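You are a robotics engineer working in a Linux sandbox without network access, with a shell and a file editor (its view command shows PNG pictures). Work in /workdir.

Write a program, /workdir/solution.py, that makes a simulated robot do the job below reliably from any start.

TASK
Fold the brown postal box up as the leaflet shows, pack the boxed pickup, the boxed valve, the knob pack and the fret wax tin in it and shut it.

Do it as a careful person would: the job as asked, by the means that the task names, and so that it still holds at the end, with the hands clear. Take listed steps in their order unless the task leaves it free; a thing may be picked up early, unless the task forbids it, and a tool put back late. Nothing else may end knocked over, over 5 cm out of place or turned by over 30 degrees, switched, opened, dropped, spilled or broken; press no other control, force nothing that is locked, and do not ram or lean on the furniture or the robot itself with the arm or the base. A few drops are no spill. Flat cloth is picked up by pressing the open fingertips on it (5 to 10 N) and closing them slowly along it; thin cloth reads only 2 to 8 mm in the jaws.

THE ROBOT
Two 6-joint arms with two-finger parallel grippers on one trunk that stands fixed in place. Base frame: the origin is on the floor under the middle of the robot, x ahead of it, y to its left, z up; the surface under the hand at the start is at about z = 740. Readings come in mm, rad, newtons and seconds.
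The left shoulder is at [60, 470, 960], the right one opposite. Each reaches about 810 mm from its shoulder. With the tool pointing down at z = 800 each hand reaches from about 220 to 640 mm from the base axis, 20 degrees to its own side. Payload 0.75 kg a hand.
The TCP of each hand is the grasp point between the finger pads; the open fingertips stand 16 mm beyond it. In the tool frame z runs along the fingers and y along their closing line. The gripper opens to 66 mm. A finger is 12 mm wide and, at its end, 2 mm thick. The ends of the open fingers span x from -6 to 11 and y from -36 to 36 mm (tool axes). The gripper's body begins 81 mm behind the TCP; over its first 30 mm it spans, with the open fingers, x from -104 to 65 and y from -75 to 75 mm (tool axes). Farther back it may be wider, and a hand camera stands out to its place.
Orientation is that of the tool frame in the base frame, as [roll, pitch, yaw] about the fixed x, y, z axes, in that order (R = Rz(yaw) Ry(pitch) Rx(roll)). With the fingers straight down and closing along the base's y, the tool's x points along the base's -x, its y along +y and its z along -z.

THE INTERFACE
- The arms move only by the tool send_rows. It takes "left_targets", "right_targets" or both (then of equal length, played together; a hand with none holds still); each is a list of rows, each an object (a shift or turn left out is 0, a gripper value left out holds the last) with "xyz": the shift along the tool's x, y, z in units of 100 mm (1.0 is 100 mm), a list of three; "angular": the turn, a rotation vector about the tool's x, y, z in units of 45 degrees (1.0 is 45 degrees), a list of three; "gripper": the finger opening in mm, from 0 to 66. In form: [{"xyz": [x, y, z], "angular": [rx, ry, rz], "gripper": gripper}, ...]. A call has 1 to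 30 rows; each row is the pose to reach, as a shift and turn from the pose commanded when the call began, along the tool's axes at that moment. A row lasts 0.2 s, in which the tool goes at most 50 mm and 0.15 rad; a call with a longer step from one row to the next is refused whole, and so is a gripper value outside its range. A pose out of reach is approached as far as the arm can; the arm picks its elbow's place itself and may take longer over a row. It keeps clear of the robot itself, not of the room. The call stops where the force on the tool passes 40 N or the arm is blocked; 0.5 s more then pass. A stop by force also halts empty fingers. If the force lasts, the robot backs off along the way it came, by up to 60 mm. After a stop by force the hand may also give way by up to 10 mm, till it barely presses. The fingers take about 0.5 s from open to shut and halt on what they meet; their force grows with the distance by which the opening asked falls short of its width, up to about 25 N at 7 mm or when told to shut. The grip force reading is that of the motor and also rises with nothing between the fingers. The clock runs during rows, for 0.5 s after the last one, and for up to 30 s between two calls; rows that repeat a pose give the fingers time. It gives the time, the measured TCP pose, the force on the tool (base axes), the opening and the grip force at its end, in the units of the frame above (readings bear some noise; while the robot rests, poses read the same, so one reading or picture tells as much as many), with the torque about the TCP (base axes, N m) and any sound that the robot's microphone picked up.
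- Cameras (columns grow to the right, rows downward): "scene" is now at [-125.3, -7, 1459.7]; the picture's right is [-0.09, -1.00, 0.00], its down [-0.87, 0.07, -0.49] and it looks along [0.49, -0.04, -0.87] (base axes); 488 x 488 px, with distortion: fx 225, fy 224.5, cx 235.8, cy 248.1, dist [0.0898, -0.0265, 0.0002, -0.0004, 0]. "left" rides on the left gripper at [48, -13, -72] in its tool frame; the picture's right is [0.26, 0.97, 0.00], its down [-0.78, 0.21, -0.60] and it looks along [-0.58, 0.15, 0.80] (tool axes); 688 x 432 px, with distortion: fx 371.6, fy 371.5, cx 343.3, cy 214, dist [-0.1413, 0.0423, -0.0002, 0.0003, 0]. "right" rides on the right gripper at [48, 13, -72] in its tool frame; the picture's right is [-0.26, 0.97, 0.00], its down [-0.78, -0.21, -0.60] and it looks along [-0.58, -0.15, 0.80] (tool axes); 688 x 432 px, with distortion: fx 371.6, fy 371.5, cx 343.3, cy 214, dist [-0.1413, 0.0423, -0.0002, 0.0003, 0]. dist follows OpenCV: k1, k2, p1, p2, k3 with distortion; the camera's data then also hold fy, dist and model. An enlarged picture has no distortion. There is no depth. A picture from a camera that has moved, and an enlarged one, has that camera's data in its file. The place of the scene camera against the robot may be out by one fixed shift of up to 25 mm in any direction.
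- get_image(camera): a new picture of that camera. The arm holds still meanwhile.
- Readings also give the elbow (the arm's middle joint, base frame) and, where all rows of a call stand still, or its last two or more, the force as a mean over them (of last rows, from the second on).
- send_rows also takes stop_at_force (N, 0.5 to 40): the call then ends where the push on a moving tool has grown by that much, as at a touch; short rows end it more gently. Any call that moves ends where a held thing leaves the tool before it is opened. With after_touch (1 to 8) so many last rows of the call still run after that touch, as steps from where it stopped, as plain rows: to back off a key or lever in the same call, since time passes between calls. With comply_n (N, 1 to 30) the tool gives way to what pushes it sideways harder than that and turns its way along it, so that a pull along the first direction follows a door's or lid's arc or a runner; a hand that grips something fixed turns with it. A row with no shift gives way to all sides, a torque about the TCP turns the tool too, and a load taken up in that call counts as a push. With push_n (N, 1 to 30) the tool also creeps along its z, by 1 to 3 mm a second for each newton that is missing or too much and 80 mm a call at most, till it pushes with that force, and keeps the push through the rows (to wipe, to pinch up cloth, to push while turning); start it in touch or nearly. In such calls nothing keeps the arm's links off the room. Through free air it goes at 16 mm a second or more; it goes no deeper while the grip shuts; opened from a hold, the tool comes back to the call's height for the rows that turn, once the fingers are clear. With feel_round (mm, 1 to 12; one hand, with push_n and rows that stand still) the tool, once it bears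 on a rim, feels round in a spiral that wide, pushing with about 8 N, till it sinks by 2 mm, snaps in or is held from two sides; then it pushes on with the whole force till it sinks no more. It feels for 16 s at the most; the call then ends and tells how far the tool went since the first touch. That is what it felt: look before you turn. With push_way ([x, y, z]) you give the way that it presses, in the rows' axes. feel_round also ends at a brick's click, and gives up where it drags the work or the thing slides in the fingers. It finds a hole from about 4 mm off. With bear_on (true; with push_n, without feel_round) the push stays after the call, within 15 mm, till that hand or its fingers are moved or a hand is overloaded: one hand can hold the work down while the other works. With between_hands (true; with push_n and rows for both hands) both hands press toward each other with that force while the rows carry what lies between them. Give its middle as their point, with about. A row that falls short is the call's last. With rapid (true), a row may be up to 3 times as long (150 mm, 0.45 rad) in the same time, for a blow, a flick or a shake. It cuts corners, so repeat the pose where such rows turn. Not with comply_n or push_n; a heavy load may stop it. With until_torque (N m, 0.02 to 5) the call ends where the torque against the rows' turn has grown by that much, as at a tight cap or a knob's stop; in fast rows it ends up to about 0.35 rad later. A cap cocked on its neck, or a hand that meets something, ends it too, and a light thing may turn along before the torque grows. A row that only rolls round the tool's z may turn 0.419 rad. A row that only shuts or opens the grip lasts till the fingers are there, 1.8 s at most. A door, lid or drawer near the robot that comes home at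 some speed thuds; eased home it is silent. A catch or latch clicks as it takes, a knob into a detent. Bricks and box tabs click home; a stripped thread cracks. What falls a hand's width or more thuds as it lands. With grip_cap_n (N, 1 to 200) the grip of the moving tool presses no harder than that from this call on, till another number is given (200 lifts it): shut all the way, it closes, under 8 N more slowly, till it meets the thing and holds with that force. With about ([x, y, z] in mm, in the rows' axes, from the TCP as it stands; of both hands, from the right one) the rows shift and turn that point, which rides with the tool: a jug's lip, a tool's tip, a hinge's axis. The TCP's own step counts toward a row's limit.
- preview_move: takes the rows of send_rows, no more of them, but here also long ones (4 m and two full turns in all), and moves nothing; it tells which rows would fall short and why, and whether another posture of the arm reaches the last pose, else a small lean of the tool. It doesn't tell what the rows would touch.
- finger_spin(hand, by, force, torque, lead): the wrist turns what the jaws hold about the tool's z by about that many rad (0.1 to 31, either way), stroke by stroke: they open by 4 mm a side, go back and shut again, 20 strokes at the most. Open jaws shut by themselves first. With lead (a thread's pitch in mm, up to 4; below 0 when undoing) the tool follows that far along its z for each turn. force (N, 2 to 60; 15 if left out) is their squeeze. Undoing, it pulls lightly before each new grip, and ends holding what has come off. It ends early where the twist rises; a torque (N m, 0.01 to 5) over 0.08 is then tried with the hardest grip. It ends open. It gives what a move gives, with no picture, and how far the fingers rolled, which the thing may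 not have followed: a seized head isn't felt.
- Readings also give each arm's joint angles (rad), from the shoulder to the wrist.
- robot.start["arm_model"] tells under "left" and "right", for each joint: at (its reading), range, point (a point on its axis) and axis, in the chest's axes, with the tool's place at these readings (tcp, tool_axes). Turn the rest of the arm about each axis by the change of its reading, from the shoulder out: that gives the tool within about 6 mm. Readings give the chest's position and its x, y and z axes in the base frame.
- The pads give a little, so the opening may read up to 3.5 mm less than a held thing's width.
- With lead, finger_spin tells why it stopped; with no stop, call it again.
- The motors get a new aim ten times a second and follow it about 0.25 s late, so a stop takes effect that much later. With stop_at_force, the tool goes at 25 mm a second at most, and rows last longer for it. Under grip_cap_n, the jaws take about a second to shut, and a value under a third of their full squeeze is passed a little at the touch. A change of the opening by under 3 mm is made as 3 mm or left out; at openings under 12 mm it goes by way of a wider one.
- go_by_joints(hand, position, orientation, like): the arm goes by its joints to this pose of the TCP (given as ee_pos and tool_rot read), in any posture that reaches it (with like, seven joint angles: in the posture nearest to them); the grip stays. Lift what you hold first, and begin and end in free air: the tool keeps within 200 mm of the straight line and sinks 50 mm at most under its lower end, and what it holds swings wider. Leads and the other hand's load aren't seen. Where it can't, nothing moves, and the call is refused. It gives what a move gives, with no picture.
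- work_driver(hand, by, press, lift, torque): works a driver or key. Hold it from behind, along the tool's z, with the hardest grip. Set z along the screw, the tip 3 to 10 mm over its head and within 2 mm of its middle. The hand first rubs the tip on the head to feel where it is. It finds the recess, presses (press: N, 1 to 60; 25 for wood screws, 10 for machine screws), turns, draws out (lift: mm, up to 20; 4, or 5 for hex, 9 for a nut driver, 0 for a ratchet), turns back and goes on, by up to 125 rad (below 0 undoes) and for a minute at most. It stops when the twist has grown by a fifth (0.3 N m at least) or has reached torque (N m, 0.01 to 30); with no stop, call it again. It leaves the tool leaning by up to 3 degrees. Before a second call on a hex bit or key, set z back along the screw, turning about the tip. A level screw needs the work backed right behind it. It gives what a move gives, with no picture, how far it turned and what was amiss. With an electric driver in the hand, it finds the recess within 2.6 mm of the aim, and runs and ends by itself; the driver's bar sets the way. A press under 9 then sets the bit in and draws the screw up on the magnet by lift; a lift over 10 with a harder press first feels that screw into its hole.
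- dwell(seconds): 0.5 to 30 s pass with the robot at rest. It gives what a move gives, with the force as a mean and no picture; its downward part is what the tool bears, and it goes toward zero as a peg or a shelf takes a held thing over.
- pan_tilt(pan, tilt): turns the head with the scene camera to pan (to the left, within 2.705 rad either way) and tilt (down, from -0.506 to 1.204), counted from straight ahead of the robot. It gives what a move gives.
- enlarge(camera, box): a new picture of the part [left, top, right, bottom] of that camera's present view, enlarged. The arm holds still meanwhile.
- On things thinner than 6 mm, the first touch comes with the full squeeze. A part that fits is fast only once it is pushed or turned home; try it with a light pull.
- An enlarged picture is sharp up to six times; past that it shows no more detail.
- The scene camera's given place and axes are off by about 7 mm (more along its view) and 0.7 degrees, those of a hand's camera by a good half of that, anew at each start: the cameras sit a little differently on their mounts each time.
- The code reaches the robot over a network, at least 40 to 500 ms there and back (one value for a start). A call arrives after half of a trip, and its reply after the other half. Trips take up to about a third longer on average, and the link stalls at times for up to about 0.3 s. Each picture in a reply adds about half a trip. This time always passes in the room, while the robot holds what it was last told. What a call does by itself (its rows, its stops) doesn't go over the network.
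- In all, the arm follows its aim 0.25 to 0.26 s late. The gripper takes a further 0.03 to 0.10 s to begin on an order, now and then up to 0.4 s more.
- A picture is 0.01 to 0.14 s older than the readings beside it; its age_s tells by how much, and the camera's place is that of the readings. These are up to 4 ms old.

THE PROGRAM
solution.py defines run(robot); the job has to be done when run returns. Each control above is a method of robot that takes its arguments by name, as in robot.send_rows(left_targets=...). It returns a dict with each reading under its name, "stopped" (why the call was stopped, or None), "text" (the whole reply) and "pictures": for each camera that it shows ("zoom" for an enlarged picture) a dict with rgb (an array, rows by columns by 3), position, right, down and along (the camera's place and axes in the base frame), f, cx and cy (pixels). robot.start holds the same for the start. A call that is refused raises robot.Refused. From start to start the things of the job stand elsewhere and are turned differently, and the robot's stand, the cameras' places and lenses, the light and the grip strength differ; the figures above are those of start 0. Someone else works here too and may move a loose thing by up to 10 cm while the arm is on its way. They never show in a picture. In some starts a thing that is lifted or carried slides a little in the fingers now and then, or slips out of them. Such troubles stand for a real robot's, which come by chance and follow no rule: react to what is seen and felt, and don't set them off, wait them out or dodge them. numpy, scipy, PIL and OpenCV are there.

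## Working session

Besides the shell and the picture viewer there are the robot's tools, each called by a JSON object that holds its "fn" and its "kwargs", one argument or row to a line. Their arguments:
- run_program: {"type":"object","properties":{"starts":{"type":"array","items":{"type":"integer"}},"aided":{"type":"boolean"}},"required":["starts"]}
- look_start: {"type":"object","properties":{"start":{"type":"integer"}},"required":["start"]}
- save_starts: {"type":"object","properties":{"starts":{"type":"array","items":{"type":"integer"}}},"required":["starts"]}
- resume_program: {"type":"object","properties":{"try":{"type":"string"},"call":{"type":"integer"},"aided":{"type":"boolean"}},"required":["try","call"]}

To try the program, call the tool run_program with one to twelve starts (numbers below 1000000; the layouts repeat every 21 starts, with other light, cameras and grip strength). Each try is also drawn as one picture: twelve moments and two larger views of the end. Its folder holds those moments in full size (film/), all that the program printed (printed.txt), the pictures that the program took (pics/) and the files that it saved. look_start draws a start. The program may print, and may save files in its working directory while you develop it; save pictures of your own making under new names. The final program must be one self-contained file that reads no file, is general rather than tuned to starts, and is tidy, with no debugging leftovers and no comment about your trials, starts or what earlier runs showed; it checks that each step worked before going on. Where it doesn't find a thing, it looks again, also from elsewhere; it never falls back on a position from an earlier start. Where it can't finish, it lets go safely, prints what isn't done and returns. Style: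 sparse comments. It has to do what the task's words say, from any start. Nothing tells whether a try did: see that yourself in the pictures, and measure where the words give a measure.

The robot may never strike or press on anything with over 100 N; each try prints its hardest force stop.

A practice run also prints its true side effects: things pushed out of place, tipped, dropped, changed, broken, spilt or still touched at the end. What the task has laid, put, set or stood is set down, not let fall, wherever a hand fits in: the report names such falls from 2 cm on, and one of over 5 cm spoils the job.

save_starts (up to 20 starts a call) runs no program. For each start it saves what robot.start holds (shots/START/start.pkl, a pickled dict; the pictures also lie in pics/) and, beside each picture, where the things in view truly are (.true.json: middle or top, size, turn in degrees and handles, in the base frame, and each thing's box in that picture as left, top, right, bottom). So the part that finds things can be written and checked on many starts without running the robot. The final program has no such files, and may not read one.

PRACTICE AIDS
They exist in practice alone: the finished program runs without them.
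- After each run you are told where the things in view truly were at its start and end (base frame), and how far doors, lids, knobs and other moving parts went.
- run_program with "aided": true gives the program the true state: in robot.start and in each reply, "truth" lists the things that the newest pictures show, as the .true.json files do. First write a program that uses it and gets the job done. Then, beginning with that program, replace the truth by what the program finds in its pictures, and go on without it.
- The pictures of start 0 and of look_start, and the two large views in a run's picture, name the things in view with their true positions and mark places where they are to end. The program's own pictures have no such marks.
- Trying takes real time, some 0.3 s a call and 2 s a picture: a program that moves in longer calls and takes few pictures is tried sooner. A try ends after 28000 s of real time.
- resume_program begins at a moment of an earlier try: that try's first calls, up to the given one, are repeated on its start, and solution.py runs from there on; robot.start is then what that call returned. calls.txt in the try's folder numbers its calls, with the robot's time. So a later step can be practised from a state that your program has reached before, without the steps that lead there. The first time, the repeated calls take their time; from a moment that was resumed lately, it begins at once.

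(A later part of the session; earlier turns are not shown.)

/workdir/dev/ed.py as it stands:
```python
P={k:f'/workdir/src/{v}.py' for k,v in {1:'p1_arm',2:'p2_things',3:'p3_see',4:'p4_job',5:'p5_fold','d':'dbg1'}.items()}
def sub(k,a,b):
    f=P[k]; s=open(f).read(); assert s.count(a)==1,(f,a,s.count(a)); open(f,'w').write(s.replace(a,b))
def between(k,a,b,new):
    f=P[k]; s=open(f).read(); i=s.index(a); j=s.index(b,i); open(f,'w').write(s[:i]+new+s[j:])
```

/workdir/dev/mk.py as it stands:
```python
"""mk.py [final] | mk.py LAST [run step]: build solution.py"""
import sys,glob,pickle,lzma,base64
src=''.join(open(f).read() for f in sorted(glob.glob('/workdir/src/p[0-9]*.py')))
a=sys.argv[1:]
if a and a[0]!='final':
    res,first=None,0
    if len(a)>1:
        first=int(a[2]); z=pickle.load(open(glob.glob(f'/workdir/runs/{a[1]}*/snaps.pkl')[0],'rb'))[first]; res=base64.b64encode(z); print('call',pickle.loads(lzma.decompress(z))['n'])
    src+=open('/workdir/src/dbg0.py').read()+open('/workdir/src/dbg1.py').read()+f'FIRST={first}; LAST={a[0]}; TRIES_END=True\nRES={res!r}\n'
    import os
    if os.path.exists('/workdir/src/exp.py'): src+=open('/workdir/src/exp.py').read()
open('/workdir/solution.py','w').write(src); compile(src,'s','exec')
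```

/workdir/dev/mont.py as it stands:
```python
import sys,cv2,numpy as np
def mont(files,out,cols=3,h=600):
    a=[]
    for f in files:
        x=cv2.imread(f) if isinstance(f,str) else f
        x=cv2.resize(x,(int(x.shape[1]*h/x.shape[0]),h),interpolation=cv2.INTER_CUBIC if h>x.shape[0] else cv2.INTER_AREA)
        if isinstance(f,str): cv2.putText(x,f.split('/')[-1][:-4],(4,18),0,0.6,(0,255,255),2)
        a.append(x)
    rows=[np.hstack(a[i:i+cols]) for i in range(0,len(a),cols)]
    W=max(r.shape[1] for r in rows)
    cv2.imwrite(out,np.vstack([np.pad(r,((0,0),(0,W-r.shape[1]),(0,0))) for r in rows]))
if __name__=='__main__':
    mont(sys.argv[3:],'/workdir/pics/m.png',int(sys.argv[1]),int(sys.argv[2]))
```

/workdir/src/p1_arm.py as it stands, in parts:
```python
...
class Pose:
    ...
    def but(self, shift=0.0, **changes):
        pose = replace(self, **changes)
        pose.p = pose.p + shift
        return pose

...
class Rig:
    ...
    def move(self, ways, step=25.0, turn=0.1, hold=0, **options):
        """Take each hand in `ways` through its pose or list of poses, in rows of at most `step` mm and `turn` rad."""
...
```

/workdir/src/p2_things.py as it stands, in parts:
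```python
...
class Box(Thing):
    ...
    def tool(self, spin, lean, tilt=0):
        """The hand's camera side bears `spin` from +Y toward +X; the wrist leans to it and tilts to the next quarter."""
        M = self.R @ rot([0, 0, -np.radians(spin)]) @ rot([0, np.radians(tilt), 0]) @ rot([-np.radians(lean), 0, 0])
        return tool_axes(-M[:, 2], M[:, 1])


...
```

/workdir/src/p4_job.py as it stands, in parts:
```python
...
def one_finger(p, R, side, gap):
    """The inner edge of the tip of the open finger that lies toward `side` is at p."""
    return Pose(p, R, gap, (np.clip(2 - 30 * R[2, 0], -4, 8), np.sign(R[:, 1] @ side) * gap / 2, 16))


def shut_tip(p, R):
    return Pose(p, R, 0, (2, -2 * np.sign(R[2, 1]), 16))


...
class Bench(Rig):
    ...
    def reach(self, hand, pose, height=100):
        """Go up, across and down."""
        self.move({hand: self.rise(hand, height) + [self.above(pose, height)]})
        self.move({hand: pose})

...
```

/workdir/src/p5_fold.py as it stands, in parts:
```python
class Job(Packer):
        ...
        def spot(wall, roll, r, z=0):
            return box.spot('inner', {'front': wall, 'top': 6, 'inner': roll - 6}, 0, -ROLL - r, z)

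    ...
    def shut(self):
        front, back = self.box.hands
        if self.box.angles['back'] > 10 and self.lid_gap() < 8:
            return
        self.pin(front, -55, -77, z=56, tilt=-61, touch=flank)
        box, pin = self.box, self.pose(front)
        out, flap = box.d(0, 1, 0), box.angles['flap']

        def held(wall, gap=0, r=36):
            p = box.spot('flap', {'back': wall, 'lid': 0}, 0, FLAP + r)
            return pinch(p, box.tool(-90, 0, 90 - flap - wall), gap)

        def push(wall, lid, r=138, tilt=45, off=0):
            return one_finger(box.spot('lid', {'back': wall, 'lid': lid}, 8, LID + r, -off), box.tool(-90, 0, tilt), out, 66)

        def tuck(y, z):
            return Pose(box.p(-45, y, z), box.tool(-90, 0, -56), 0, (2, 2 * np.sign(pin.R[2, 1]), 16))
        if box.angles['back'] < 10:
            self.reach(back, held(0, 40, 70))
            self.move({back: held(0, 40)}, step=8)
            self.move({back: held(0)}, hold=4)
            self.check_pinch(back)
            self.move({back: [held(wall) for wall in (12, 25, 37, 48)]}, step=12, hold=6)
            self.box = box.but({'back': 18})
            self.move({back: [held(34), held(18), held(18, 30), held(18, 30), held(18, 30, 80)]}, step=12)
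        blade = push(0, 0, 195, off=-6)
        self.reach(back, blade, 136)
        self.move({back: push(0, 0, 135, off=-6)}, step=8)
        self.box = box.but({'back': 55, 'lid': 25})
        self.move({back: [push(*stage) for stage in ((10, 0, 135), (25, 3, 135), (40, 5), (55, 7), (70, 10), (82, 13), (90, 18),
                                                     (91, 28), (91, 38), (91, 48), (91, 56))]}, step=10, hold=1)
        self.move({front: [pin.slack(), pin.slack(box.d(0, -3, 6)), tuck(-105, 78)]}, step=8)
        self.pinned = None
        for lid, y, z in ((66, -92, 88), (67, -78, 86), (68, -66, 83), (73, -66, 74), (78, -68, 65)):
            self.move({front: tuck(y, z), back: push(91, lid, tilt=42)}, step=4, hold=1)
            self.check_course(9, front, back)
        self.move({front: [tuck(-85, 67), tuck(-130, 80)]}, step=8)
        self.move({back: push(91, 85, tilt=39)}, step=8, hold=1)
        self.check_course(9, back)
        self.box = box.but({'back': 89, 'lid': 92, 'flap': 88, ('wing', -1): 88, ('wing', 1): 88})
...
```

{"fn": "resume_program", "kwargs": {
  "try": "055_start65",
  "call": 500,
  "aided": true
}}

```text
start 65: the program ran to its end; ended at 1169 s after 3 calls; force stops 0; side effects: spares box flap is still touched; spares box roll is still touched; picture: runs/058_start65/film.png
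truly, at the start (base frame, mm): brown postal box middle [418.0, -69.0, 741.0], turned 20.0 degrees; boxed pickup middle [309.0, -349.0, 752.0], turned -135.0 degrees; brown postal box inside top [417.0, -67.0, 743.0], turned 20.0 degrees; boxed valve middle [529.0, -338.0, 753.0], turned 143.0 degrees; knob pack middle [399.0, 326.0, 751.0], turned -20.0 degrees; fret wax tin middle [600.0, 150.0, 750.0], turned 102.0 degrees; brown postal box left front ear middle [339.0, -212.0, 741.0], turned to -0.0 degrees (shut 90.0, open 0.0); brown postal box front wall middle [455.0, -170.0, 741.0], turned to -0.0 degrees (shut 90.0, open 0.0); brown postal box wall top middle [465.0, -199.0, 741.0], turned to -0.0 degrees (shut 90.0, open 0.0); brown postal box left side middle [302.0, -111.0, 741.0], turned to 0.0 degrees (shut 90.0, open 0.0); brown postal box left lid wing middle [239.0, 95.0, 741.0], turned to 0.0 degrees (shut 90.0, open 0.0); brown postal box inner wall middle [475.0, -226.0, 741.0], turned to -0.0 degrees (shut 90.0, open 0.0); brown postal box lid middle [345.0, 130.0, 741.0], turned to -0.0 degrees (shut 90.0, open 0.0); brown postal box left back ear middle [265.0, -10.0, 741.0], turned to 0.0 degrees (shut 90.0, open 0.0); brown postal box back wall middle [381.0, 33.0, 741.0], turned to -0.0 degrees (shut 90.0, open 0.0); brown postal box lid flap middle [312.0, 222.0, 741.0], turned to 0.0 degrees (shut 90.0, open 0.0)
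truly, at the end (base frame, mm): brown postal box middle [402.0, -24.0, 743.0], turned 0.0 degrees; boxed pickup middle [452.0, -11.0, 756.0], turned 90.0 degrees; brown postal box inside top [402.0, -22.0, 744.0], turned 0.0 degrees; boxed valve middle [414.0, -3.0, 758.0], turned -90.0 degrees; knob pack middle [358.0, 11.0, 756.0], turned 89.0 degrees; fret wax tin middle [357.0, -50.0, 754.0], turned 13.0 degrees; brown postal box lid flap middle [403.0, 174.0, 919.0], turned to 70.4 degrees (shut 90.0, open 0.0); brown postal box left front ear middle [334.0, -102.0, 768.0], turned to 89.6 degrees (shut 90.0, open 0.0); brown postal box wall top middle [402.0, -103.0, 795.0], turned to 86.8 degrees (shut 90.0, open 0.0); brown postal box inner wall middle [402.0, -99.0, 769.0], turned to 92.4 degrees (shut 90.0, open 0.0); brown postal box front wall middle [402.0, -106.0, 768.0], turned to 89.4 degrees (shut 90.0, open 0.0); brown postal box lid middle [403.0, 144.0, 838.0], turned to 19.9 degrees (shut 90.0, open 0.0); brown postal box left side middle [305.0, -24.0, 769.0], turned to 89.1 degrees (shut 90.0, open 0.0); brown postal box right lid wing middle [496.0, 128.0, 853.0], turned to 86.6 degrees (shut 90.0, open 0.0); brown postal box left lid wing middle [309.0, 129.0, 853.0], turned to 85.6 degrees (shut 90.0, open 0.0); brown postal box left back ear middle [335.0, 57.0, 771.0], turned to 84.5 degrees (shut 90.0, open 0.0)
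truly, parts that move: brown postal box left front ear turns from 90 (shut) to 0 (open) degrees: -0 at the start, -50 to 158.1 on the way, 89.6 at the end; brown postal box front wall turns from 90 (shut) to 0 (open) degrees: -0 at the start, -0.1 to 90.5 on the way, 89.4 at the end; brown postal box wall top turns from 90 (shut) to 0 (open) degrees: -0 at the start, -0.1 to 89 on the way, 86.8 at the end; brown postal box left side turns from 90 (shut) to 0 (open) degrees: 0 at the start, 0 to 152.2 on the way, 89.1 at the end; brown postal box left lid wing turns from 90 (shut) to 0 (open) degrees: 0 at the start, -0.2 to 143.6 on the way, 85.6 at the end; brown postal box inner wall turns from 90 (shut) to 0 (open) degrees: -0 at the start, -0 to 128.1 on the way, 92.4 at the end; brown postal box lid turns from 90 (shut) to 0 (open) degrees: -0 at the start, -0.1 to 30.9 on the way, 19.9 at the end; brown postal box left back ear turns from 90 (shut) to 0 (open) degrees: 0 at the start, -49.9 to 152.9 on the way, 84.5 at the end
[('', None, [402.0, -24.0, 745.0], None, 2), ('', None, [452.0, -11.0, 759.0], None, 2), ('', None, [414.0, -4.0, 760.0], None, 2), ('', None, [358.0, 11.0, 758.0], None, 2), ('', None, [357.0, -50.0, 756.0], None, 2), (' lid flap', 68.5, [403.0, 174.0, 919.0], None, None), (' lid', 30.1, [403.0, 146.0, 837.0], None, None)]
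```

```bash
cd /workdir; python3 dev/mont.py 2 490 runs/058_start65/peek.png runs/057_start65/peek.png runs/058_start65/left.png runs/057_start65/left.png; cat src/p2_things.py
```

```text
# ---------------------------------------------------------------- things

CARD, FLUTE = 2.9, 7.6
RIM_STEP = 3.0
SIDE, EAR, FRONT, ROLL, BACK, LID, FLAP = 96.6, 78.2, 81.6, 134.4, 81.7, 134.7, 287.5


@dataclass
class Part:
    """A slab with a convex outline. It lies `way` from the point `crease` of the fold that joins it to `parent`."""
    outline: list
    thick: float = CARD
    parent: object = None
    crease: tuple = (0, 0)
    way: tuple = (0, 1)

    def __post_init__(self):
        flat = np.c_[self.outline, np.zeros(len(self.outline))]
        self.corners, self.middle = np.vstack([flat, flat + self.thick * UP]), flat.mean(0) + self.thick / 2 * UP
        rim = []
        for a, b in zip(flat, np.roll(flat, -1, 0)):
            length, along = np.linalg.norm(b - a), unit(b - a)
            out = np.cross(along, UP) * np.sign(np.cross(along, UP) @ (a - self.middle))
            rim += [(a + along * s + self.thick / 2 * UP, along, out) for s in np.arange(2.5, length - 2, RIM_STEP)]
        self.rim = np.array(rim).transpose(1, 0, 2)


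def blank():
    """The panels in box axes: X across, away from the robot, Y toward the lid, Z up."""
    def whole(*half):
        return list(half) + [(-x, y) for x, y in half[::-1]]

    parts = {
        'base': Part(whole((SIDE, -FRONT), (SIDE, BACK))),
        'front': Part(whole((98, -FRONT), (98, -ROLL)), CARD, 'base', (0, -FRONT), (0, -1)),
        'top': Part(whole((94.5, -ROLL), (94.2, -141.4)), CARD, 'front', (0, -ROLL), (0, -1)),
        'inner': Part(whole((94.2, -141.4), (91.7, -193.4), (72, -193.4), (70, -196.3), (38, -196.3), (36, -193.4)),
                      CARD, 'top', (0, -141.4), (0, -1)),
        'back': Part(whole((99.3, BACK), (99.3, LID)), CARD, 'base', (0, BACK)),
        'lid': Part(whole((92.4, LID), (92.4, FLAP)), CARD, 'back', (0, LID)),
        'flap': Part(whole((87, FLAP), (75, 332.1)), CARD, 'lid', (0, FLAP))}
    side = np.array([(SIDE, -EAR), (149.7, -EAR), (149.7, EAR), (SIDE, EAR)])
    ear = np.array([(99.3, EAR), (148, EAR), (148, 118), (137, 138.3), (99.3, 138.3)])
    wing = np.array([(92.4, 140.6), (100.3, 141.9), (109.6, 148.2), (118.9, 158.3), (127.9, 172.5), (136.6, 189.7),
                     (136.6, 263.2), (92.4, 280.4)])
    for sx in (-1, 1):
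        parts['side', sx] = Part(side * (sx, 1), CARD, 'base', (sx * SIDE, 0), (sx, 0))
        parts['wing', sx] = Part(wing * (sx, 1), CARD, 'lid', (sx * 91.8, 0), (sx, 0))
        for sy in (-1, 1):
            parts['ear', sx, sy] = Part(ear * (sx, sy), CARD, ('side', sx), (0, sy * EAR), (0, sy))
    return parts


@dataclass
class Thing:
    name: str
    parts: dict
    tints: tuple
    grounds: tuple
    xy: np.ndarray = (450.0, 0.0)
    yaw: float = 0.0
    angles: dict = field(default_factory=dict)

    def __post_init__(self):
        self.xy = np.array(self.xy, float)
        self.origin, self.R = np.r_[self.xy, TABLE], rot(self.yaw * UP)
        self.R[:, 0] *= np.sign(self.R[0, 0])

    def but(self, angles=None, **changes):
        return replace(self, angles={**self.angles, **(angles or {})}, **changes)

    def p(self, x, y, z):
        return self.origin + self.d(x, y, z)

    def d(self, x, y, z):
        return self.R @ np.array([x, y, z], float)

    def local(self, p):
        return (p - self.origin) @ self.R

    def placed(self):
        """For each part, the turn and shift from its flat place in the thing's axes to the base frame."""
        places = {None: (self.R, self.origin)}
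        for name, part in self.parts.items():
            (R, t), (u, v), crease = places[part.parent], part.way, np.r_[part.crease, CARD / 2]
            fold = rot(np.radians(self.angles.get(name, 0)) * np.array([v, -u, 0]))
            places[name] = R @ fold, t + R @ (crease - fold @ crease)
        return {name: places[name] for name in self.parts}

    def corners(self):
        return [self.parts[name].corners @ R.T + t for name, (R, t) in self.placed().items()]


class Item(Thing):
    @property
    def size(self):
        return np.ptp(self.parts['body'].corners, axis=0)

    @property
    def is_round(self):
        return len(self.parts['body'].outline) > 4


class Box(Thing):
    @property
    def hands(self):
        """The hand at the front wall's end and the hand at the lid's end."""
        return ('right', 'left') if np.cos(self.yaw) > 0 else ('left', 'right')

    def spot(self, panel, angles, x, y, z=CARD / 2):
        R, t = self.but(angles).placed()[panel]
        return R @ np.array([x, y, z], float) + t

    def carried(self, pose, other, turning):
        """The pose that is to the other box what this pose is to this one."""
        return pose.but(p=other.p(*self.local(pose.p)), R=other.R @ self.R.T @ pose.R if turning else pose.R)

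    def tool(self, spin, lean, tilt=0):
        """The hand's camera side bears `spin` from +Y toward +X; the wrist leans to it and tilts to the next quarter."""
        M = self.R @ rot([0, 0, -np.radians(spin)]) @ rot([0, np.radians(tilt), 0]) @ rot([-np.radians(lean), 0, 0])
        return tool_axes(-M[:, 2], M[:, 1])


def tool_axes(z, x):
    return np.column_stack([x, np.cross(z, x), z])


def block(length, width, height):
    return {'body': Part(np.array([(1, 1), (-1, 1), (-1, -1), (1, -1)]) * (length / 2, width / 2), height)}


def disc(width, height):
    return {'body': Part([(width / 2 * cosd(a), width / 2 * sind(a)) for a in range(0, 360, 15)], height)}
```

View /workdir/pics/m.png

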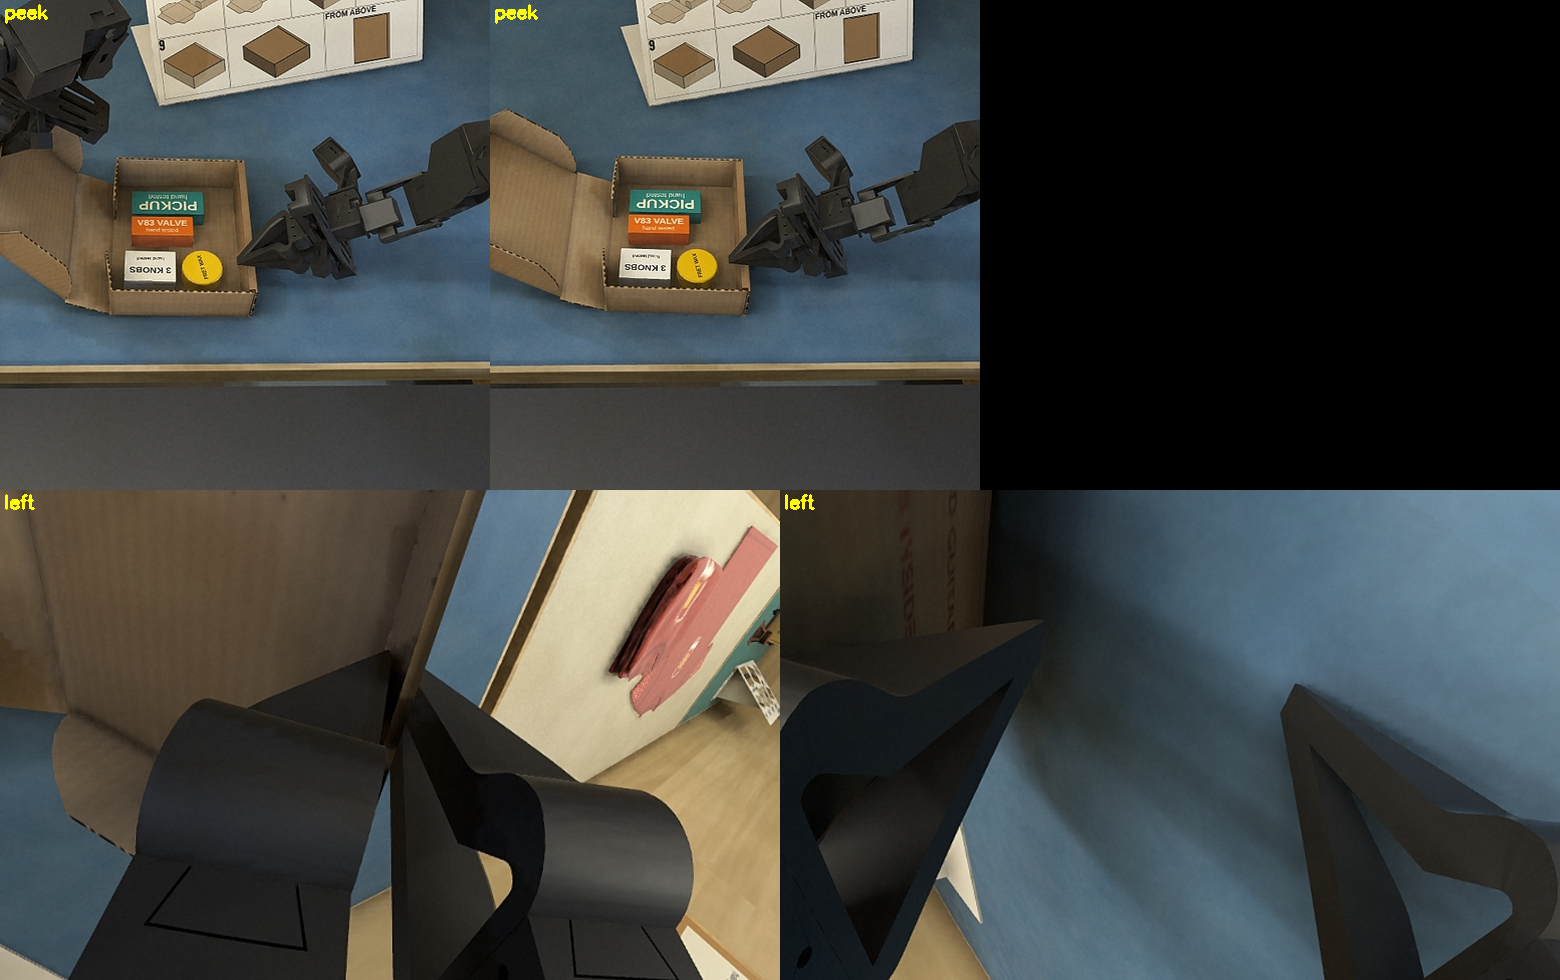

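{"fn": "resume_program", "kwargs": {
  "try": "055_start65",
  "call": 503,
  "aided": true
}}

```text
start 65: the program ran to its end; ended at 1178 s after 3 calls; force stops 0; side effects: spares box roll is still touched; picture: runs/059_start65/film.png
truly, at the start (base frame, mm): brown postal box middle [418.0, -69.0, 741.0], turned 20.0 degrees; boxed pickup middle [309.0, -349.0, 752.0], turned -135.0 degrees; brown postal box inside top [417.0, -67.0, 743.0], turned 20.0 degrees; boxed valve middle [529.0, -338.0, 753.0], turned 143.0 degrees; knob pack middle [399.0, 326.0, 751.0], turned -20.0 degrees; fret wax tin middle [600.0, 150.0, 750.0], turned 102.0 degrees; brown postal box left front ear middle [339.0, -212.0, 741.0], turned to -0.0 degrees (shut 90.0, open 0.0); brown postal box front wall middle [455.0, -170.0, 741.0], turned to -0.0 degrees (shut 90.0, open 0.0); brown postal box wall top middle [465.0, -199.0, 741.0], turned to -0.0 degrees (shut 90.0, open 0.0); brown postal box left side middle [302.0, -111.0, 741.0], turned to 0.0 degrees (shut 90.0, open 0.0); brown postal box left lid wing middle [239.0, 95.0, 741.0], turned to 0.0 degrees (shut 90.0, open 0.0); brown postal box inner wall middle [475.0, -226.0, 741.0], turned to -0.0 degrees (shut 90.0, open 0.0); brown postal box lid middle [345.0, 130.0, 741.0], turned to -0.0 degrees (shut 90.0, open 0.0); brown postal box left back ear middle [265.0, -10.0, 741.0], turned to 0.0 degrees (shut 90.0, open 0.0); brown postal box back wall middle [381.0, 33.0, 741.0], turned to -0.0 degrees (shut 90.0, open 0.0); brown postal box lid flap middle [312.0, 222.0, 741.0], turned to 0.0 degrees (shut 90.0, open 0.0)
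truly, at the end (base frame, mm): brown postal box middle [402.0, -25.0, 741.0], turned 0.0 degrees; boxed pickup middle [452.0, -11.0, 755.0], turned 90.0 degrees; brown postal box inside top [402.0, -23.0, 743.0], turned 0.0 degrees; boxed valve middle [414.0, -4.0, 756.0], turned -90.0 degrees; knob pack middle [358.0, 11.0, 754.0], turned 89.0 degrees; fret wax tin middle [357.0, -51.0, 753.0], turned 13.0 degrees; brown postal box left front ear middle [334.0, -103.0, 768.0], turned to 89.7 degrees (shut 90.0, open 0.0); brown postal box wall top middle [402.0, -103.0, 795.0], turned to 86.8 degrees (shut 90.0, open 0.0); brown postal box inner wall middle [402.0, -99.0, 769.0], turned to 92.4 degrees (shut 90.0, open 0.0); brown postal box front wall middle [402.0, -106.0, 768.0], turned to 89.6 degrees (shut 90.0, open 0.0); brown postal box lid flap middle [403.0, 251.0, 828.0], turned to 71.4 degrees (shut 90.0, open 0.0); brown postal box left side middle [305.0, -24.0, 768.0], turned to 89.0 degrees (shut 90.0, open 0.0); brown postal box lid middle [403.0, 181.0, 779.0], turned to 10.2 degrees (shut 90.0, open 0.0); brown postal box right lid wing middle [496.0, 176.0, 799.0], turned to 86.6 degrees (shut 90.0, open 0.0); brown postal box left lid wing middle [310.0, 177.0, 799.0], turned to 85.6 degrees (shut 90.0, open 0.0); brown postal box left back ear middle [335.0, 58.0, 768.0], turned to 82.6 degrees (shut 90.0, open 0.0)
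truly, parts that move: brown postal box left front ear turns from 90 (shut) to 0 (open) degrees: -0 at the start, -0 to 90.2 on the way, 89.7 at the end; brown postal box front wall turns from 90 (shut) to 0 (open) degrees: -0 at the start, -0 to 90.2 on the way, 89.6 at the end; brown postal box wall top turns from 90 (shut) to 0 (open) degrees: -0 at the start, -0 to 86.8 on the way, 86.8 at the end; brown postal box left side turns from 90 (shut) to 0 (open) degrees: 0 at the start, 0 to 89 on the way, 89 at the end; brown postal box left lid wing turns from 90 (shut) to 0 (open) degrees: 0 at the start, 0 to 85.6 on the way, 85.6 at the end; brown postal box inner wall turns from 90 (shut) to 0 (open) degrees: -0 at the start, -0 to 92.4 on the way, 92.4 at the end; brown postal box lid turns from 90 (shut) to 0 (open) degrees: -0 at the start, -0 to 30.9 on the way, 10.2 at the end; brown postal box left back ear turns from 90 (shut) to 0 (open) degrees: 0 at the start, 0 to 82.6 on the way, 82.6 at the end
[('', None, [402.0, -25.0, 741.0], None, 0), ('', None, [452.0, -11.0, 755.0], None, 0), ('', None, [414.0, -4.0, 756.0], None, 0), ('', None, [358.0, 11.0, 754.0], None, 0), ('', None, [357.0, -51.0, 753.0], None, 0), (' lid flap', 71.4, [403.0, 251.0, 828.0], None, None), (' lid', 10.2, [403.0, 181.0, 779.0], None, None)]
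```

```bash
cd /workdir/dev
python3 - <<'EOF'
from ed import *
sub(5,"""        def push(wall, lid, r=138, tilt=45, off=0):
            return one_finger(box.spot('lid', {'back': wall, 'lid': lid}, 8, LID + r, -off), box.tool(-90, 0, tilt), out, 66)
""","""        def push(wall, lid, r=138, tilt=45):
            return shut_tip(box.spot('lid', {'back': wall, 'lid': lid}, 8, LID + r, 0), box.tool(-90, 0, tilt))
""")
sub(5,"""        blade = push(0, 0, 195, off=-6)
        self.reach(back, blade, 136)
        self.move({back: push(0, 0, 135, off=-6)}, step=8)
        self.box = box.but({'back': 55, 'lid': 25})
        self.move({back: [push(*stage) for stage in ((10, 0, 135), (25, 3, 135), (40, 5), (55, 7), (70, 10), (82, 13), (90, 18),
                                                     (91, 28), (91, 38), (91, 48), (91, 56))]}, step=10, hold=1)
""","""        self.reach(back, push(4, 0, 195), 136)
        self.box = box.but({'back': 55, 'lid': 25})
        self.move({back: [push(*stage) for stage in ((5, 0), (14, 1), (25, 3), (40, 5), (55, 7), (70, 10), (82, 13), (90, 18),
                                                     (91, 28), (91, 38), (91, 48), (91, 56))]}, step=10, hold=1)
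""")
sub(5,"""        out, flap = box.d(0, 1, 0), box.angles['flap']

        def held(wall, gap=0, r=36):""","""        flap = box.angles['flap']

        def held(wall, gap=0, r=36):""")
EOF
cat ../src/p1_arm.py; python3 mk.py final; timeout 550 python3 fake2.py 3 | grep -vE "\|" | tail -20
```

```text
"""Fold the brown postal box as its leaflet shows, pack the four things into it and shut it.

The arms and the scene camera are first calibrated on the outline of the flat blank. One hand then
holds the blank down while the other folds, and each fold is measured before the next one begins.
Lengths are in mm, forces in N, angles of creases and of the hand in degrees.
"""
import copy
import re
from dataclasses import dataclass, field, replace
from functools import partial

import cv2
import numpy as np
from scipy.ndimage import gaussian_filter1d, map_coordinates
from scipy.spatial.transform import Rotation

HANDS = ('left', 'right')
TABLE, TABLE_EDGE = 740.0, 335.0
UP = np.array([0.0, 0.0, 1.0])
DOWN = np.diag([-1.0, 1.0, -1.0])


class Failed(Exception):
    """A step did not work."""


def sind(a):
    return np.sin(np.radians(a))


def cosd(a):
    return np.cos(np.radians(a))


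def unit(v):
    return v / np.linalg.norm(v, axis=-1, keepdims=True)


def rot(vector):
    return cv2.Rodrigues(np.array(vector, float))[0]


def turn_between(a, b):
    return Rotation.from_matrix(a.T @ b).as_rotvec()


# ---------------------------------------------------------------- arms

JOINTS = [0, 1, 3, 4, 5, 6]
STIFFNESS = np.array([135.0, 300.0, 250.0, 60.0, 60.0, 14.0])
# Likely size of an arm's errors: joint zeros, shift and turn of its base, shift and turn of its camera.
ARM_ERRORS = np.repeat([0.03, 0.03, 6.0, 0.01, 4.0, 0.006], 3)


def joints(reply, hand):
    return np.array(reply[hand + '_joint angles'])[JOINTS]


@dataclass
class Pose:
    """The point `at` of the tool lies at `p` and pushes with `push`."""
    p: np.ndarray
    R: np.ndarray
    grip: float
    at: np.ndarray = (0.0, 0.0, 0.0)
    push: np.ndarray = (0.0, 0.0, 0.0)

    def __post_init__(self):
        self.p, self.at, self.push = (np.array(v, float) for v in (self.p, self.at, self.push))

    @property
    def tcp(self):
        return self.p - self.R @ self.at

    def but(self, shift=0.0, **changes):
        pose = replace(self, **changes)
        pose.p = pose.p + shift
        return pose

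    def slack(self, shift=0.0, **changes):
        return self.but(shift, push=np.zeros(3), **changes)

    def toward(self, other, t):
        return Pose(self.p + (other.p - self.p) * t, self.R @ rot(turn_between(self.R, other.R) * t),
                    self.grip + (other.grip - self.grip) * t, other.at, self.push + (other.push - self.push) * t)


class Chain:
    def __init__(self, model, chest, errors):
        points, tilt = np.array(model['point'])[JOINTS] + chest, rot(errors[9:12])
        shift = points[1] - tilt @ points[1] + errors[6:9]
        left, _, right = np.linalg.svd(np.array(model['tool_axes']).T)
        self.zero = np.array(model['at'])[JOINTS] - errors[:6]
        self.limits = np.array(model['range'])[JOINTS].T
        self.points = points @ tilt.T + shift
        self.axes = unit(np.array(model['axis'])[JOINTS]) @ tilt.T
        self.tcp = tilt @ (np.array(model['tcp']) + chest) + shift
        self.tool = tilt @ left @ right

    def links(self, q):
        R, t, points, axes = np.eye(3), np.zeros(3), [], []
        for axis, point, angle in zip(self.axes, self.points, q - self.zero):
            points.append(R @ point + t)
            axes.append(R @ axis)
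            R = R @ rot(axis * angle)
            t = points[-1] - R @ point
        return R @ self.tcp + t, R @ self.tool, np.array(points), np.array(axes)

    def forward(self, q):
        return self.links(q)[:2]

    def jacobian(self, q):
        p, R, points, axes = self.links(q)
        return p, R, np.hstack([np.cross(axes, p - points), axes]).T

    def inverse(self, p, R, q):
        weight = np.repeat([1.0, 200.0], 3)
        for _ in range(40):
            at, axes, J = self.jacobian(q)
            miss = np.r_[p - at, axes @ turn_between(axes, R)] * weight
            if miss @ miss < 1e-4:
                break
            J = J * weight[:, None]
            step = np.linalg.solve(J.T @ J + np.eye(6) * (1 + 0.02 * min(miss @ miss, 1e4)), J.T @ miss)
            q = np.clip(q + step * min(1, 0.5 / np.abs(step).max()), *self.limits)
        return q, np.linalg.norm(miss)


class Arm:
    """Turns true poses and pushes into commands, allowing for calibration, joint friction and softness."""

    def __init__(self, hand, start):
        self.hand, self.model, self.chest = hand, start['arm_model'][hand], np.array(start['chest position'])
        self.errors = np.zeros(len(ARM_ERRORS))
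        self.read = self.true = Chain(self.model, self.chest, self.errors)
        self.q, self.lead = joints(start, hand), np.zeros(6)
        self.command = self.read.forward(self.q)
        self.pose = Pose(*self.command, 66.0)

    def calibrate(self, errors):
        self.errors, self.true = errors, Chain(self.model, self.chest, errors)
        self.pose = Pose(*self.true.forward(self.q), self.pose.grip)

    def friction_band(self, q):
        p, _, points, axes = self.read.links(q)

        def lever(joint, point):
            return np.cross(point - points[joint], -UP) @ axes[joint] / 1000

        palm = (points[4] + p) / 2
        sag = np.array([0, 0, 0, -0.06 * lever(3, palm), -0.045 * lever(4, palm), 0])
        shoulder = 0.0205 + 0.07 * lever(1, points[2]) + 0.013 * lever(1, points[4])
        return sag - [0.0037, shoulder, 0.0137, 0.002, 0.0036, 0.006], sag + [0.0027, -0.0012, 0.001, 0.005, 0.0043, 0.003]

    def aim(self, pose):
        q, miss = self.true.inverse(pose.tcp, pose.R, self.q)
        if miss > 3:
            raise Failed(f'the {self.hand} hand cannot reach {pose.p.round()}')
        self.lead = np.clip(self.lead + 8 * (q - self.q), *self.friction_band(q))
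        self.q, self.pose = q, pose
        torque = self.true.jacobian(q)[2].T @ np.r_[pose.push, np.cross(pose.R @ pose.at, pose.push)] / 1000
        return Pose(*self.read.forward(q + self.lead + torque / STIFFNESS), pose.grip)

    def posture(self, pose):
        """Joint angles that reach a pose with the elbow up and the wrist unflipped, and the miss that remains."""
        way = pose.tcp - 200 * pose.R[:, 2] - self.true.points[1]
        waist = np.arctan2(way[1], way[0]) * np.sign(self.true.axes[0, 2])
        found = [self.true.inverse(pose.tcp, pose.R, np.array([waist, 0.5, 1.3, 0, 1.2, roll])) for roll in (0, 1.6, -1.6)]
        return min(found, key=lambda f: f[1] + abs(f[0][3]) + 5 * (f[0][4] < 0))

    def camera(self, given, q):
        (read_p, read_R), (p, R) = self.read.forward(q), self.true.forward(q)
        eye = p + R @ (read_R.T @ (given[0] - read_p) + self.errors[12:15])
        return eye, given[1] @ (R @ rot(self.errors[15:]) @ read_R.T).T


class Rig:
    def __init__(self, robot):
        self.robot, self.last, self.heard = robot, robot.start, []
        self.arms = {hand: Arm(hand, robot.start) for hand in HANDS}
        self.scene, self.scene_errors = None, np.zeros(6)

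    def call(self, name, **arguments):
        try:
            reply = getattr(self.robot, name)(**arguments)
        except self.robot.Refused as refusal:
            raise Failed(f'{name} was refused: {refusal}') from refusal
        if 'left_ee_pos' in reply:
            self.last = reply
        self.heard += re.findall('click|thud', ''.join(re.findall('heard:.*', reply['text'])))
        return reply

    def pose(self, hand):
        return self.arms[hand].pose

    def tip(self, hand):
        """Where the point of the tool that was last steered has got to."""
        p, R = self.arms[hand].true.forward(joints(self.last, hand))
        return p + R @ self.pose(hand).at

    def opening(self, hand):
        return self.last[hand + '_grip_width']

    def wait(self, seconds):
        self.call('dwell', seconds=seconds)

    def anchor(self, hand, p, R):
        """Command a pose outright: rows count from the commanded pose, which is unknown at first and after a stop."""
        self.call('go_by_joints', hand=hand, position=p.tolist(), like=list(self.last[hand + '_joint angles']),
                  orientation=Rotation.from_matrix(R).as_euler('xyz').tolist())
        self.arms[hand].command = p, R

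    def settle(self, hand):
        arm = self.arms[hand]
        arm.q = joints(self.last, hand)
        arm.pose = arm.pose.slack(p=self.tip(hand), R=arm.true.forward(arm.q)[1])
        arm.lead = np.clip(arm.read.inverse(*arm.command, arm.q)[0] - arm.q, *arm.friction_band(arm.q))

    def plan(self, ways, step, turn):
        rows = {hand: [Pose(*self.arms[hand].command, self.pose(hand).grip)] for hand in ways}
        for i in range(max(map(len, ways.values()))):
            legs = {}
            for hand, way in ways.items():
                now, goal = self.pose(hand), way[min(i, len(way) - 1)]
                legs[hand] = now.but(p=now.tcp + now.R @ goal.at, at=goal.at), goal
            for t in self.fractions(legs.values(), step, turn):
                hops = {hand: (rows[hand][-1], self.arms[hand].aim(a.toward(b, t))) for hand, (a, b) in legs.items()}
                for u in self.fractions(hops.values(), 48, 0.145):
                    for hand, (a, b) in hops.items():
                        rows[hand].append(a.toward(b, u))
        return {hand: row[1:] for hand, row in rows.items()}

    @staticmethod
    def fractions(legs, step, turn):
        count = max(max(1, np.linalg.norm(b.p - a.p) / step, np.linalg.norm(turn_between(a.R, b.R)) / turn,
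                        np.linalg.norm(b.push - a.push) / 6) for a, b in legs)
        return np.linspace(0, 1, int(np.ceil(count - 1e-6)) + 1)[1:]

    def move(self, ways, step=25.0, turn=0.1, hold=0, **options):
        """Take each hand in `ways` through its pose or list of poses, in rows of at most `step` mm and `turn` rad."""
        before = copy.deepcopy(self.arms)
        try:
            rows = self.plan({hand: way if isinstance(way, list) else [way] for hand, way in ways.items()}, step, turn)
        except Failed:
            self.arms = before
            raise
        rows = {hand: row + row[-1:] * hold for hand, row in rows.items()}
        while any(rows.values()):
            targets = {}
            for hand, row in rows.items():
                p, R = self.arms[hand].command
                targets[hand + '_targets'] = [
                    {'xyz': (R.T @ (pose.p - p) / 100).tolist(), 'gripper': float(np.clip(pose.grip, 0, 66)),
                     'angular': (turn_between(R, pose.R) / (np.pi / 4)).tolist()} for pose in row[:30]]
            reply = self.call('send_rows', **targets, **options)
            trouble = reply['stopped'] or ''.join(re.findall('.*out of reach.*', reply['text']))
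            slipped = re.search(r'row (\d+).*held thing left', trouble)
            if trouble and not slipped:
                self.regain()
                raise Failed(trouble)
            played = int(slipped[1]) if slipped else 30
            for hand, row in rows.items():
                self.arms[hand].command, rows[hand] = (row[:played][-1].p, row[:played][-1].R), row[played:]
            for hand in HANDS if slipped else ():
                self.anchor(hand, *self.arms[hand].command)

    def regain(self):
        for hand, arm in self.arms.items():
            p, R = arm.read.forward(joints(self.last, hand))
            self.anchor(hand, p + 8 * UP, R)
            self.settle(hand)

    def transit(self, goals, **options):
        """Swing to far poses by the joints, without dipping on the way."""
        ends, ways = {}, {}
        for hand, goal in goals.items():
            ends[hand], miss = self.arms[hand].posture(goal)
            if miss > 2:
                raise Failed(f'the {hand} hand cannot reach {goal.p.round()}')
        count = max(int(np.abs(q - self.arms[hand].q).max() / 0.07) + 2 for hand, q in ends.items())
        for hand, goal in goals.items():
            arm = self.arms[hand]
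            way = [Pose(*arm.true.forward(q), goal.grip) for q in np.linspace(arm.q, ends[hand], count)]
            heights = np.linspace(way[0].p[2], way[-1].p[2], count)
            ways[hand] = [pose.but(max(0, z - pose.p[2]) * UP) for pose, z in zip(way, heights)][1:-1] + [goal]
        self.move(ways, step=36, turn=0.125, **options)

    def look(self, hand):
        view = View(self.call('get_image', camera=hand)['pictures'][hand], joints(self.last, hand))
        view.camera = self.arms[hand].camera(view.given, view.q)
        return view

    def overlook(self, points):
        """An enlarged scene picture that takes in these points."""
        pixels = self.scene.project(points, corrected(self.scene.given, self.scene_errors))
        middle, half = (pixels.min(0) + pixels.max(0)) / 2, np.ptp(pixels, axis=0).max() / 2
        size = np.array(self.scene.labels.shape[::-1])
        half = np.clip(half, size.min() / 12, size.min() / 2)
        middle = np.clip(middle, half, size - half)
        box = np.r_[middle - half, middle + half].round().astype(int).tolist()
        view = View(self.call('enlarge', camera='scene', box=box)['pictures']['zoom'])
        view.camera = corrected(view.given, self.scene_errors)
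        return view

carry knob pack [398. 324.] [372. 440.] 0.5 None
carry fret wax tin [514. 255.] [578. 310.] 0.4 None
carry boxed pickup [ 532. -537.] [463. -18.] 2.3 None
carry boxed valve [ 689. -369.] [419.   -7.5] 3.1 None
carry knob pack [372. 440.] [370.   7.] 1.3 None
carry fret wax tin [578. 310.] [371. -56.] 0.7 None
The box is folded, packed and shut.
calls 331 rows 2867
```

```bash
cd /workdir/dev; timeout 550 python3 fake2.py 3 | grep -iE "shut" | tail -30; python3 mk.py 18 055_start65 18
```

```text
   pin:843 < shut:1440 | r.fing-front:1 r.fing-top:1 r.fing-inner:1 r.fing-e--:2
   reach:757 < shut:1455 | r.fing-front:1 r.fing-top:1 r.fing-inner:1 r.fing-e--:2
   reach:758 < shut:1455 | r.fing-front:1 r.fing-top:1 r.fing-inner:1 r.fing-e--:2
   shut:1456 | r.fing-front:1 r.fing-top:1 r.fing-inner:1 r.fing-e--:2
   shut:1457 | l.fing-flap:-1 r.fing-front:1 r.fing-top:1 r.fing-inner:1 r.fing-e--:2
   shut:1459 | r.fing-front:1 r.fing-top:1 r.fing-inner:1 r.fing-e--:2 l.fing-flap:-1
   shut:1461 | r.fing-front:1 r.fing-top:1 r.fing-inner:1 r.fing-e--:2 l.fing-flap:-1
   reach:757 < shut:1462 | r.fing-front:1 r.fing-top:1 r.fing-inner:1 r.fing-e--:2
   reach:758 < shut:1462 | r.fing-front:1 r.fing-top:1 r.fing-inner:1 r.fing-e--:2
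   shut:1464 | l.rail-flap:-1 l.body-flap:1 r.fing-front:1 r.fing-top:1 r.fing-inner:1 r.fing-e--:2 l.rail-lid:0 l.fing-flap:-1 l.fing-lid:-1
   shut:1466 | l.rail-flap:8 l.body-flap:1 r.fing-front:1 r.fing-top:1 r.fing-inner:1 r.fing-e--:2
   shut:1469 | l.body-flap:-1
   shut:1469 | l.body-flap:-0
   shut:1469 | l.body-flap:0
   shut:1469 | l.body-flap:-1 l.fore-flap:8
   shut:1469 | l.body-flap:-0 l.fore-flap:-1
   shut:1471 | l.body-flap:-0 l.fore-flap:-1
   shut:1472 | l.body-flap:-0 l.fore-flap:0
   shut:1476 | l.fing-lid:0
   shut:1476 | l.fing-lid:0
The box is folded, packed and shut.
call 486
```

{"fn": "resume_program", "kwargs": {
  "try": "055_start65",
  "call": 486,
  "aided": true
}}

```text
start 65: the program ran to its end; ended at 1252 s after 38 calls; force stops 0; side effects: none; picture: runs/060_start65/film.png
truly, at the start (base frame, mm): brown postal box middle [418.0, -69.0, 741.0], turned 20.0 degrees; boxed pickup middle [309.0, -349.0, 752.0], turned -135.0 degrees; brown postal box inside top [417.0, -67.0, 743.0], turned 20.0 degrees; boxed valve middle [529.0, -338.0, 753.0], turned 143.0 degrees; knob pack middle [399.0, 326.0, 751.0], turned -20.0 degrees; fret wax tin middle [600.0, 150.0, 750.0], turned 102.0 degrees; brown postal box left front ear middle [339.0, -212.0, 741.0], turned to -0.0 degrees (shut 90.0, open 0.0); brown postal box front wall middle [455.0, -170.0, 741.0], turned to -0.0 degrees (shut 90.0, open 0.0); brown postal box wall top middle [465.0, -199.0, 741.0], turned to -0.0 degrees (shut 90.0, open 0.0); brown postal box left side middle [302.0, -111.0, 741.0], turned to 0.0 degrees (shut 90.0, open 0.0); brown postal box left lid wing middle [239.0, 95.0, 741.0], turned to 0.0 degrees (shut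 90.0, open 0.0); brown postal box inner wall middle [475.0, -226.0, 741.0], turned to -0.0 degrees (shut 90.0, open 0.0); brown postal box lid middle [345.0, 130.0, 741.0], turned to -0.0 degrees (shut 90.0, open 0.0); brown postal box left back ear middle [265.0, -10.0, 741.0], turned to 0.0 degrees (shut 90.0, open 0.0); brown postal box back wall middle [381.0, 33.0, 741.0], turned to -0.0 degrees (shut 90.0, open 0.0); brown postal box lid flap middle [312.0, 222.0, 741.0], turned to 0.0 degrees (shut 90.0, open 0.0)
truly, at the end (base frame, mm): brown postal box middle [402.0, -23.0, 741.0], turned -1.0 degrees; brown postal box inside top [402.0, -22.0, 743.0], turned -1.0 degrees; boxed valve middle [414.0, -2.0, 756.0], turned -91.0 degrees; knob pack middle [358.0, 13.0, 754.0], turned 88.0 degrees; fret wax tin middle [357.0, -49.0, 753.0], turned 12.0 degrees; brown postal box wall top middle [400.0, -102.0, 795.0], turned to 86.6 degrees (shut 90.0, open 0.0); brown postal box left front ear middle [333.0, -100.0, 768.0], turned to 89.6 degrees (shut 90.0, open 0.0); brown postal box front wall middle [400.0, -105.0, 768.0], turned to 89.5 degrees (shut 90.0, open 0.0); brown postal box inner wall middle [400.0, -98.0, 769.0], turned to 92.6 degrees (shut 90.0, open 0.0); brown postal box lid flap middle [400.0, -93.0, 766.0], turned to 85.1 degrees (shut 90.0, open 0.0); brown postal box left back ear middle [336.0, 57.0, 768.0], turned to 89.5 degrees (shut 90.0, open 0.0); brown postal box back wall middle [404.0, 59.0, 768.0], turned to 87.8 degrees (shut 90.0, open 0.0)
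truly, parts that move: brown postal box left front ear turns from 90 (shut) to 0 (open) degrees: -0 at the start, -50 to 158.1 on the way, 89.6 at the end; brown postal box front wall turns from 90 (shut) to 0 (open) degrees: -0 at the start, -0.1 to 90.5 on the way, 89.5 at the end; brown postal box wall top turns from 90 (shut) to 0 (open) degrees: -0 at the start, -0.1 to 89 on the way, 86.6 at the end; brown postal box left side turns from 90 (shut) to 0 (open) degrees: 0 at the start, 0 to 152.2 on the way, 89.7 at the end; brown postal box left lid wing turns from 90 (shut) to 0 (open) degrees: 0 at the start, -0.2 to 143.6 on the way, 88.1 at the end; brown postal box inner wall turns from 90 (shut) to 0 (open) degrees: -0 at the start, -0 to 128.1 on the way, 92.6 at the end; brown postal box lid turns from 90 (shut) to 0 (open) degrees: -0 at the start, -0.1 to 94.7 on the way, 94.7 at the end; brown postal box left back ear turns from 90 (shut) to 0 (open) degrees: 0 at the start, -49.9 to 152.9 on the way, 89.5 at the end
ALL DONE
```

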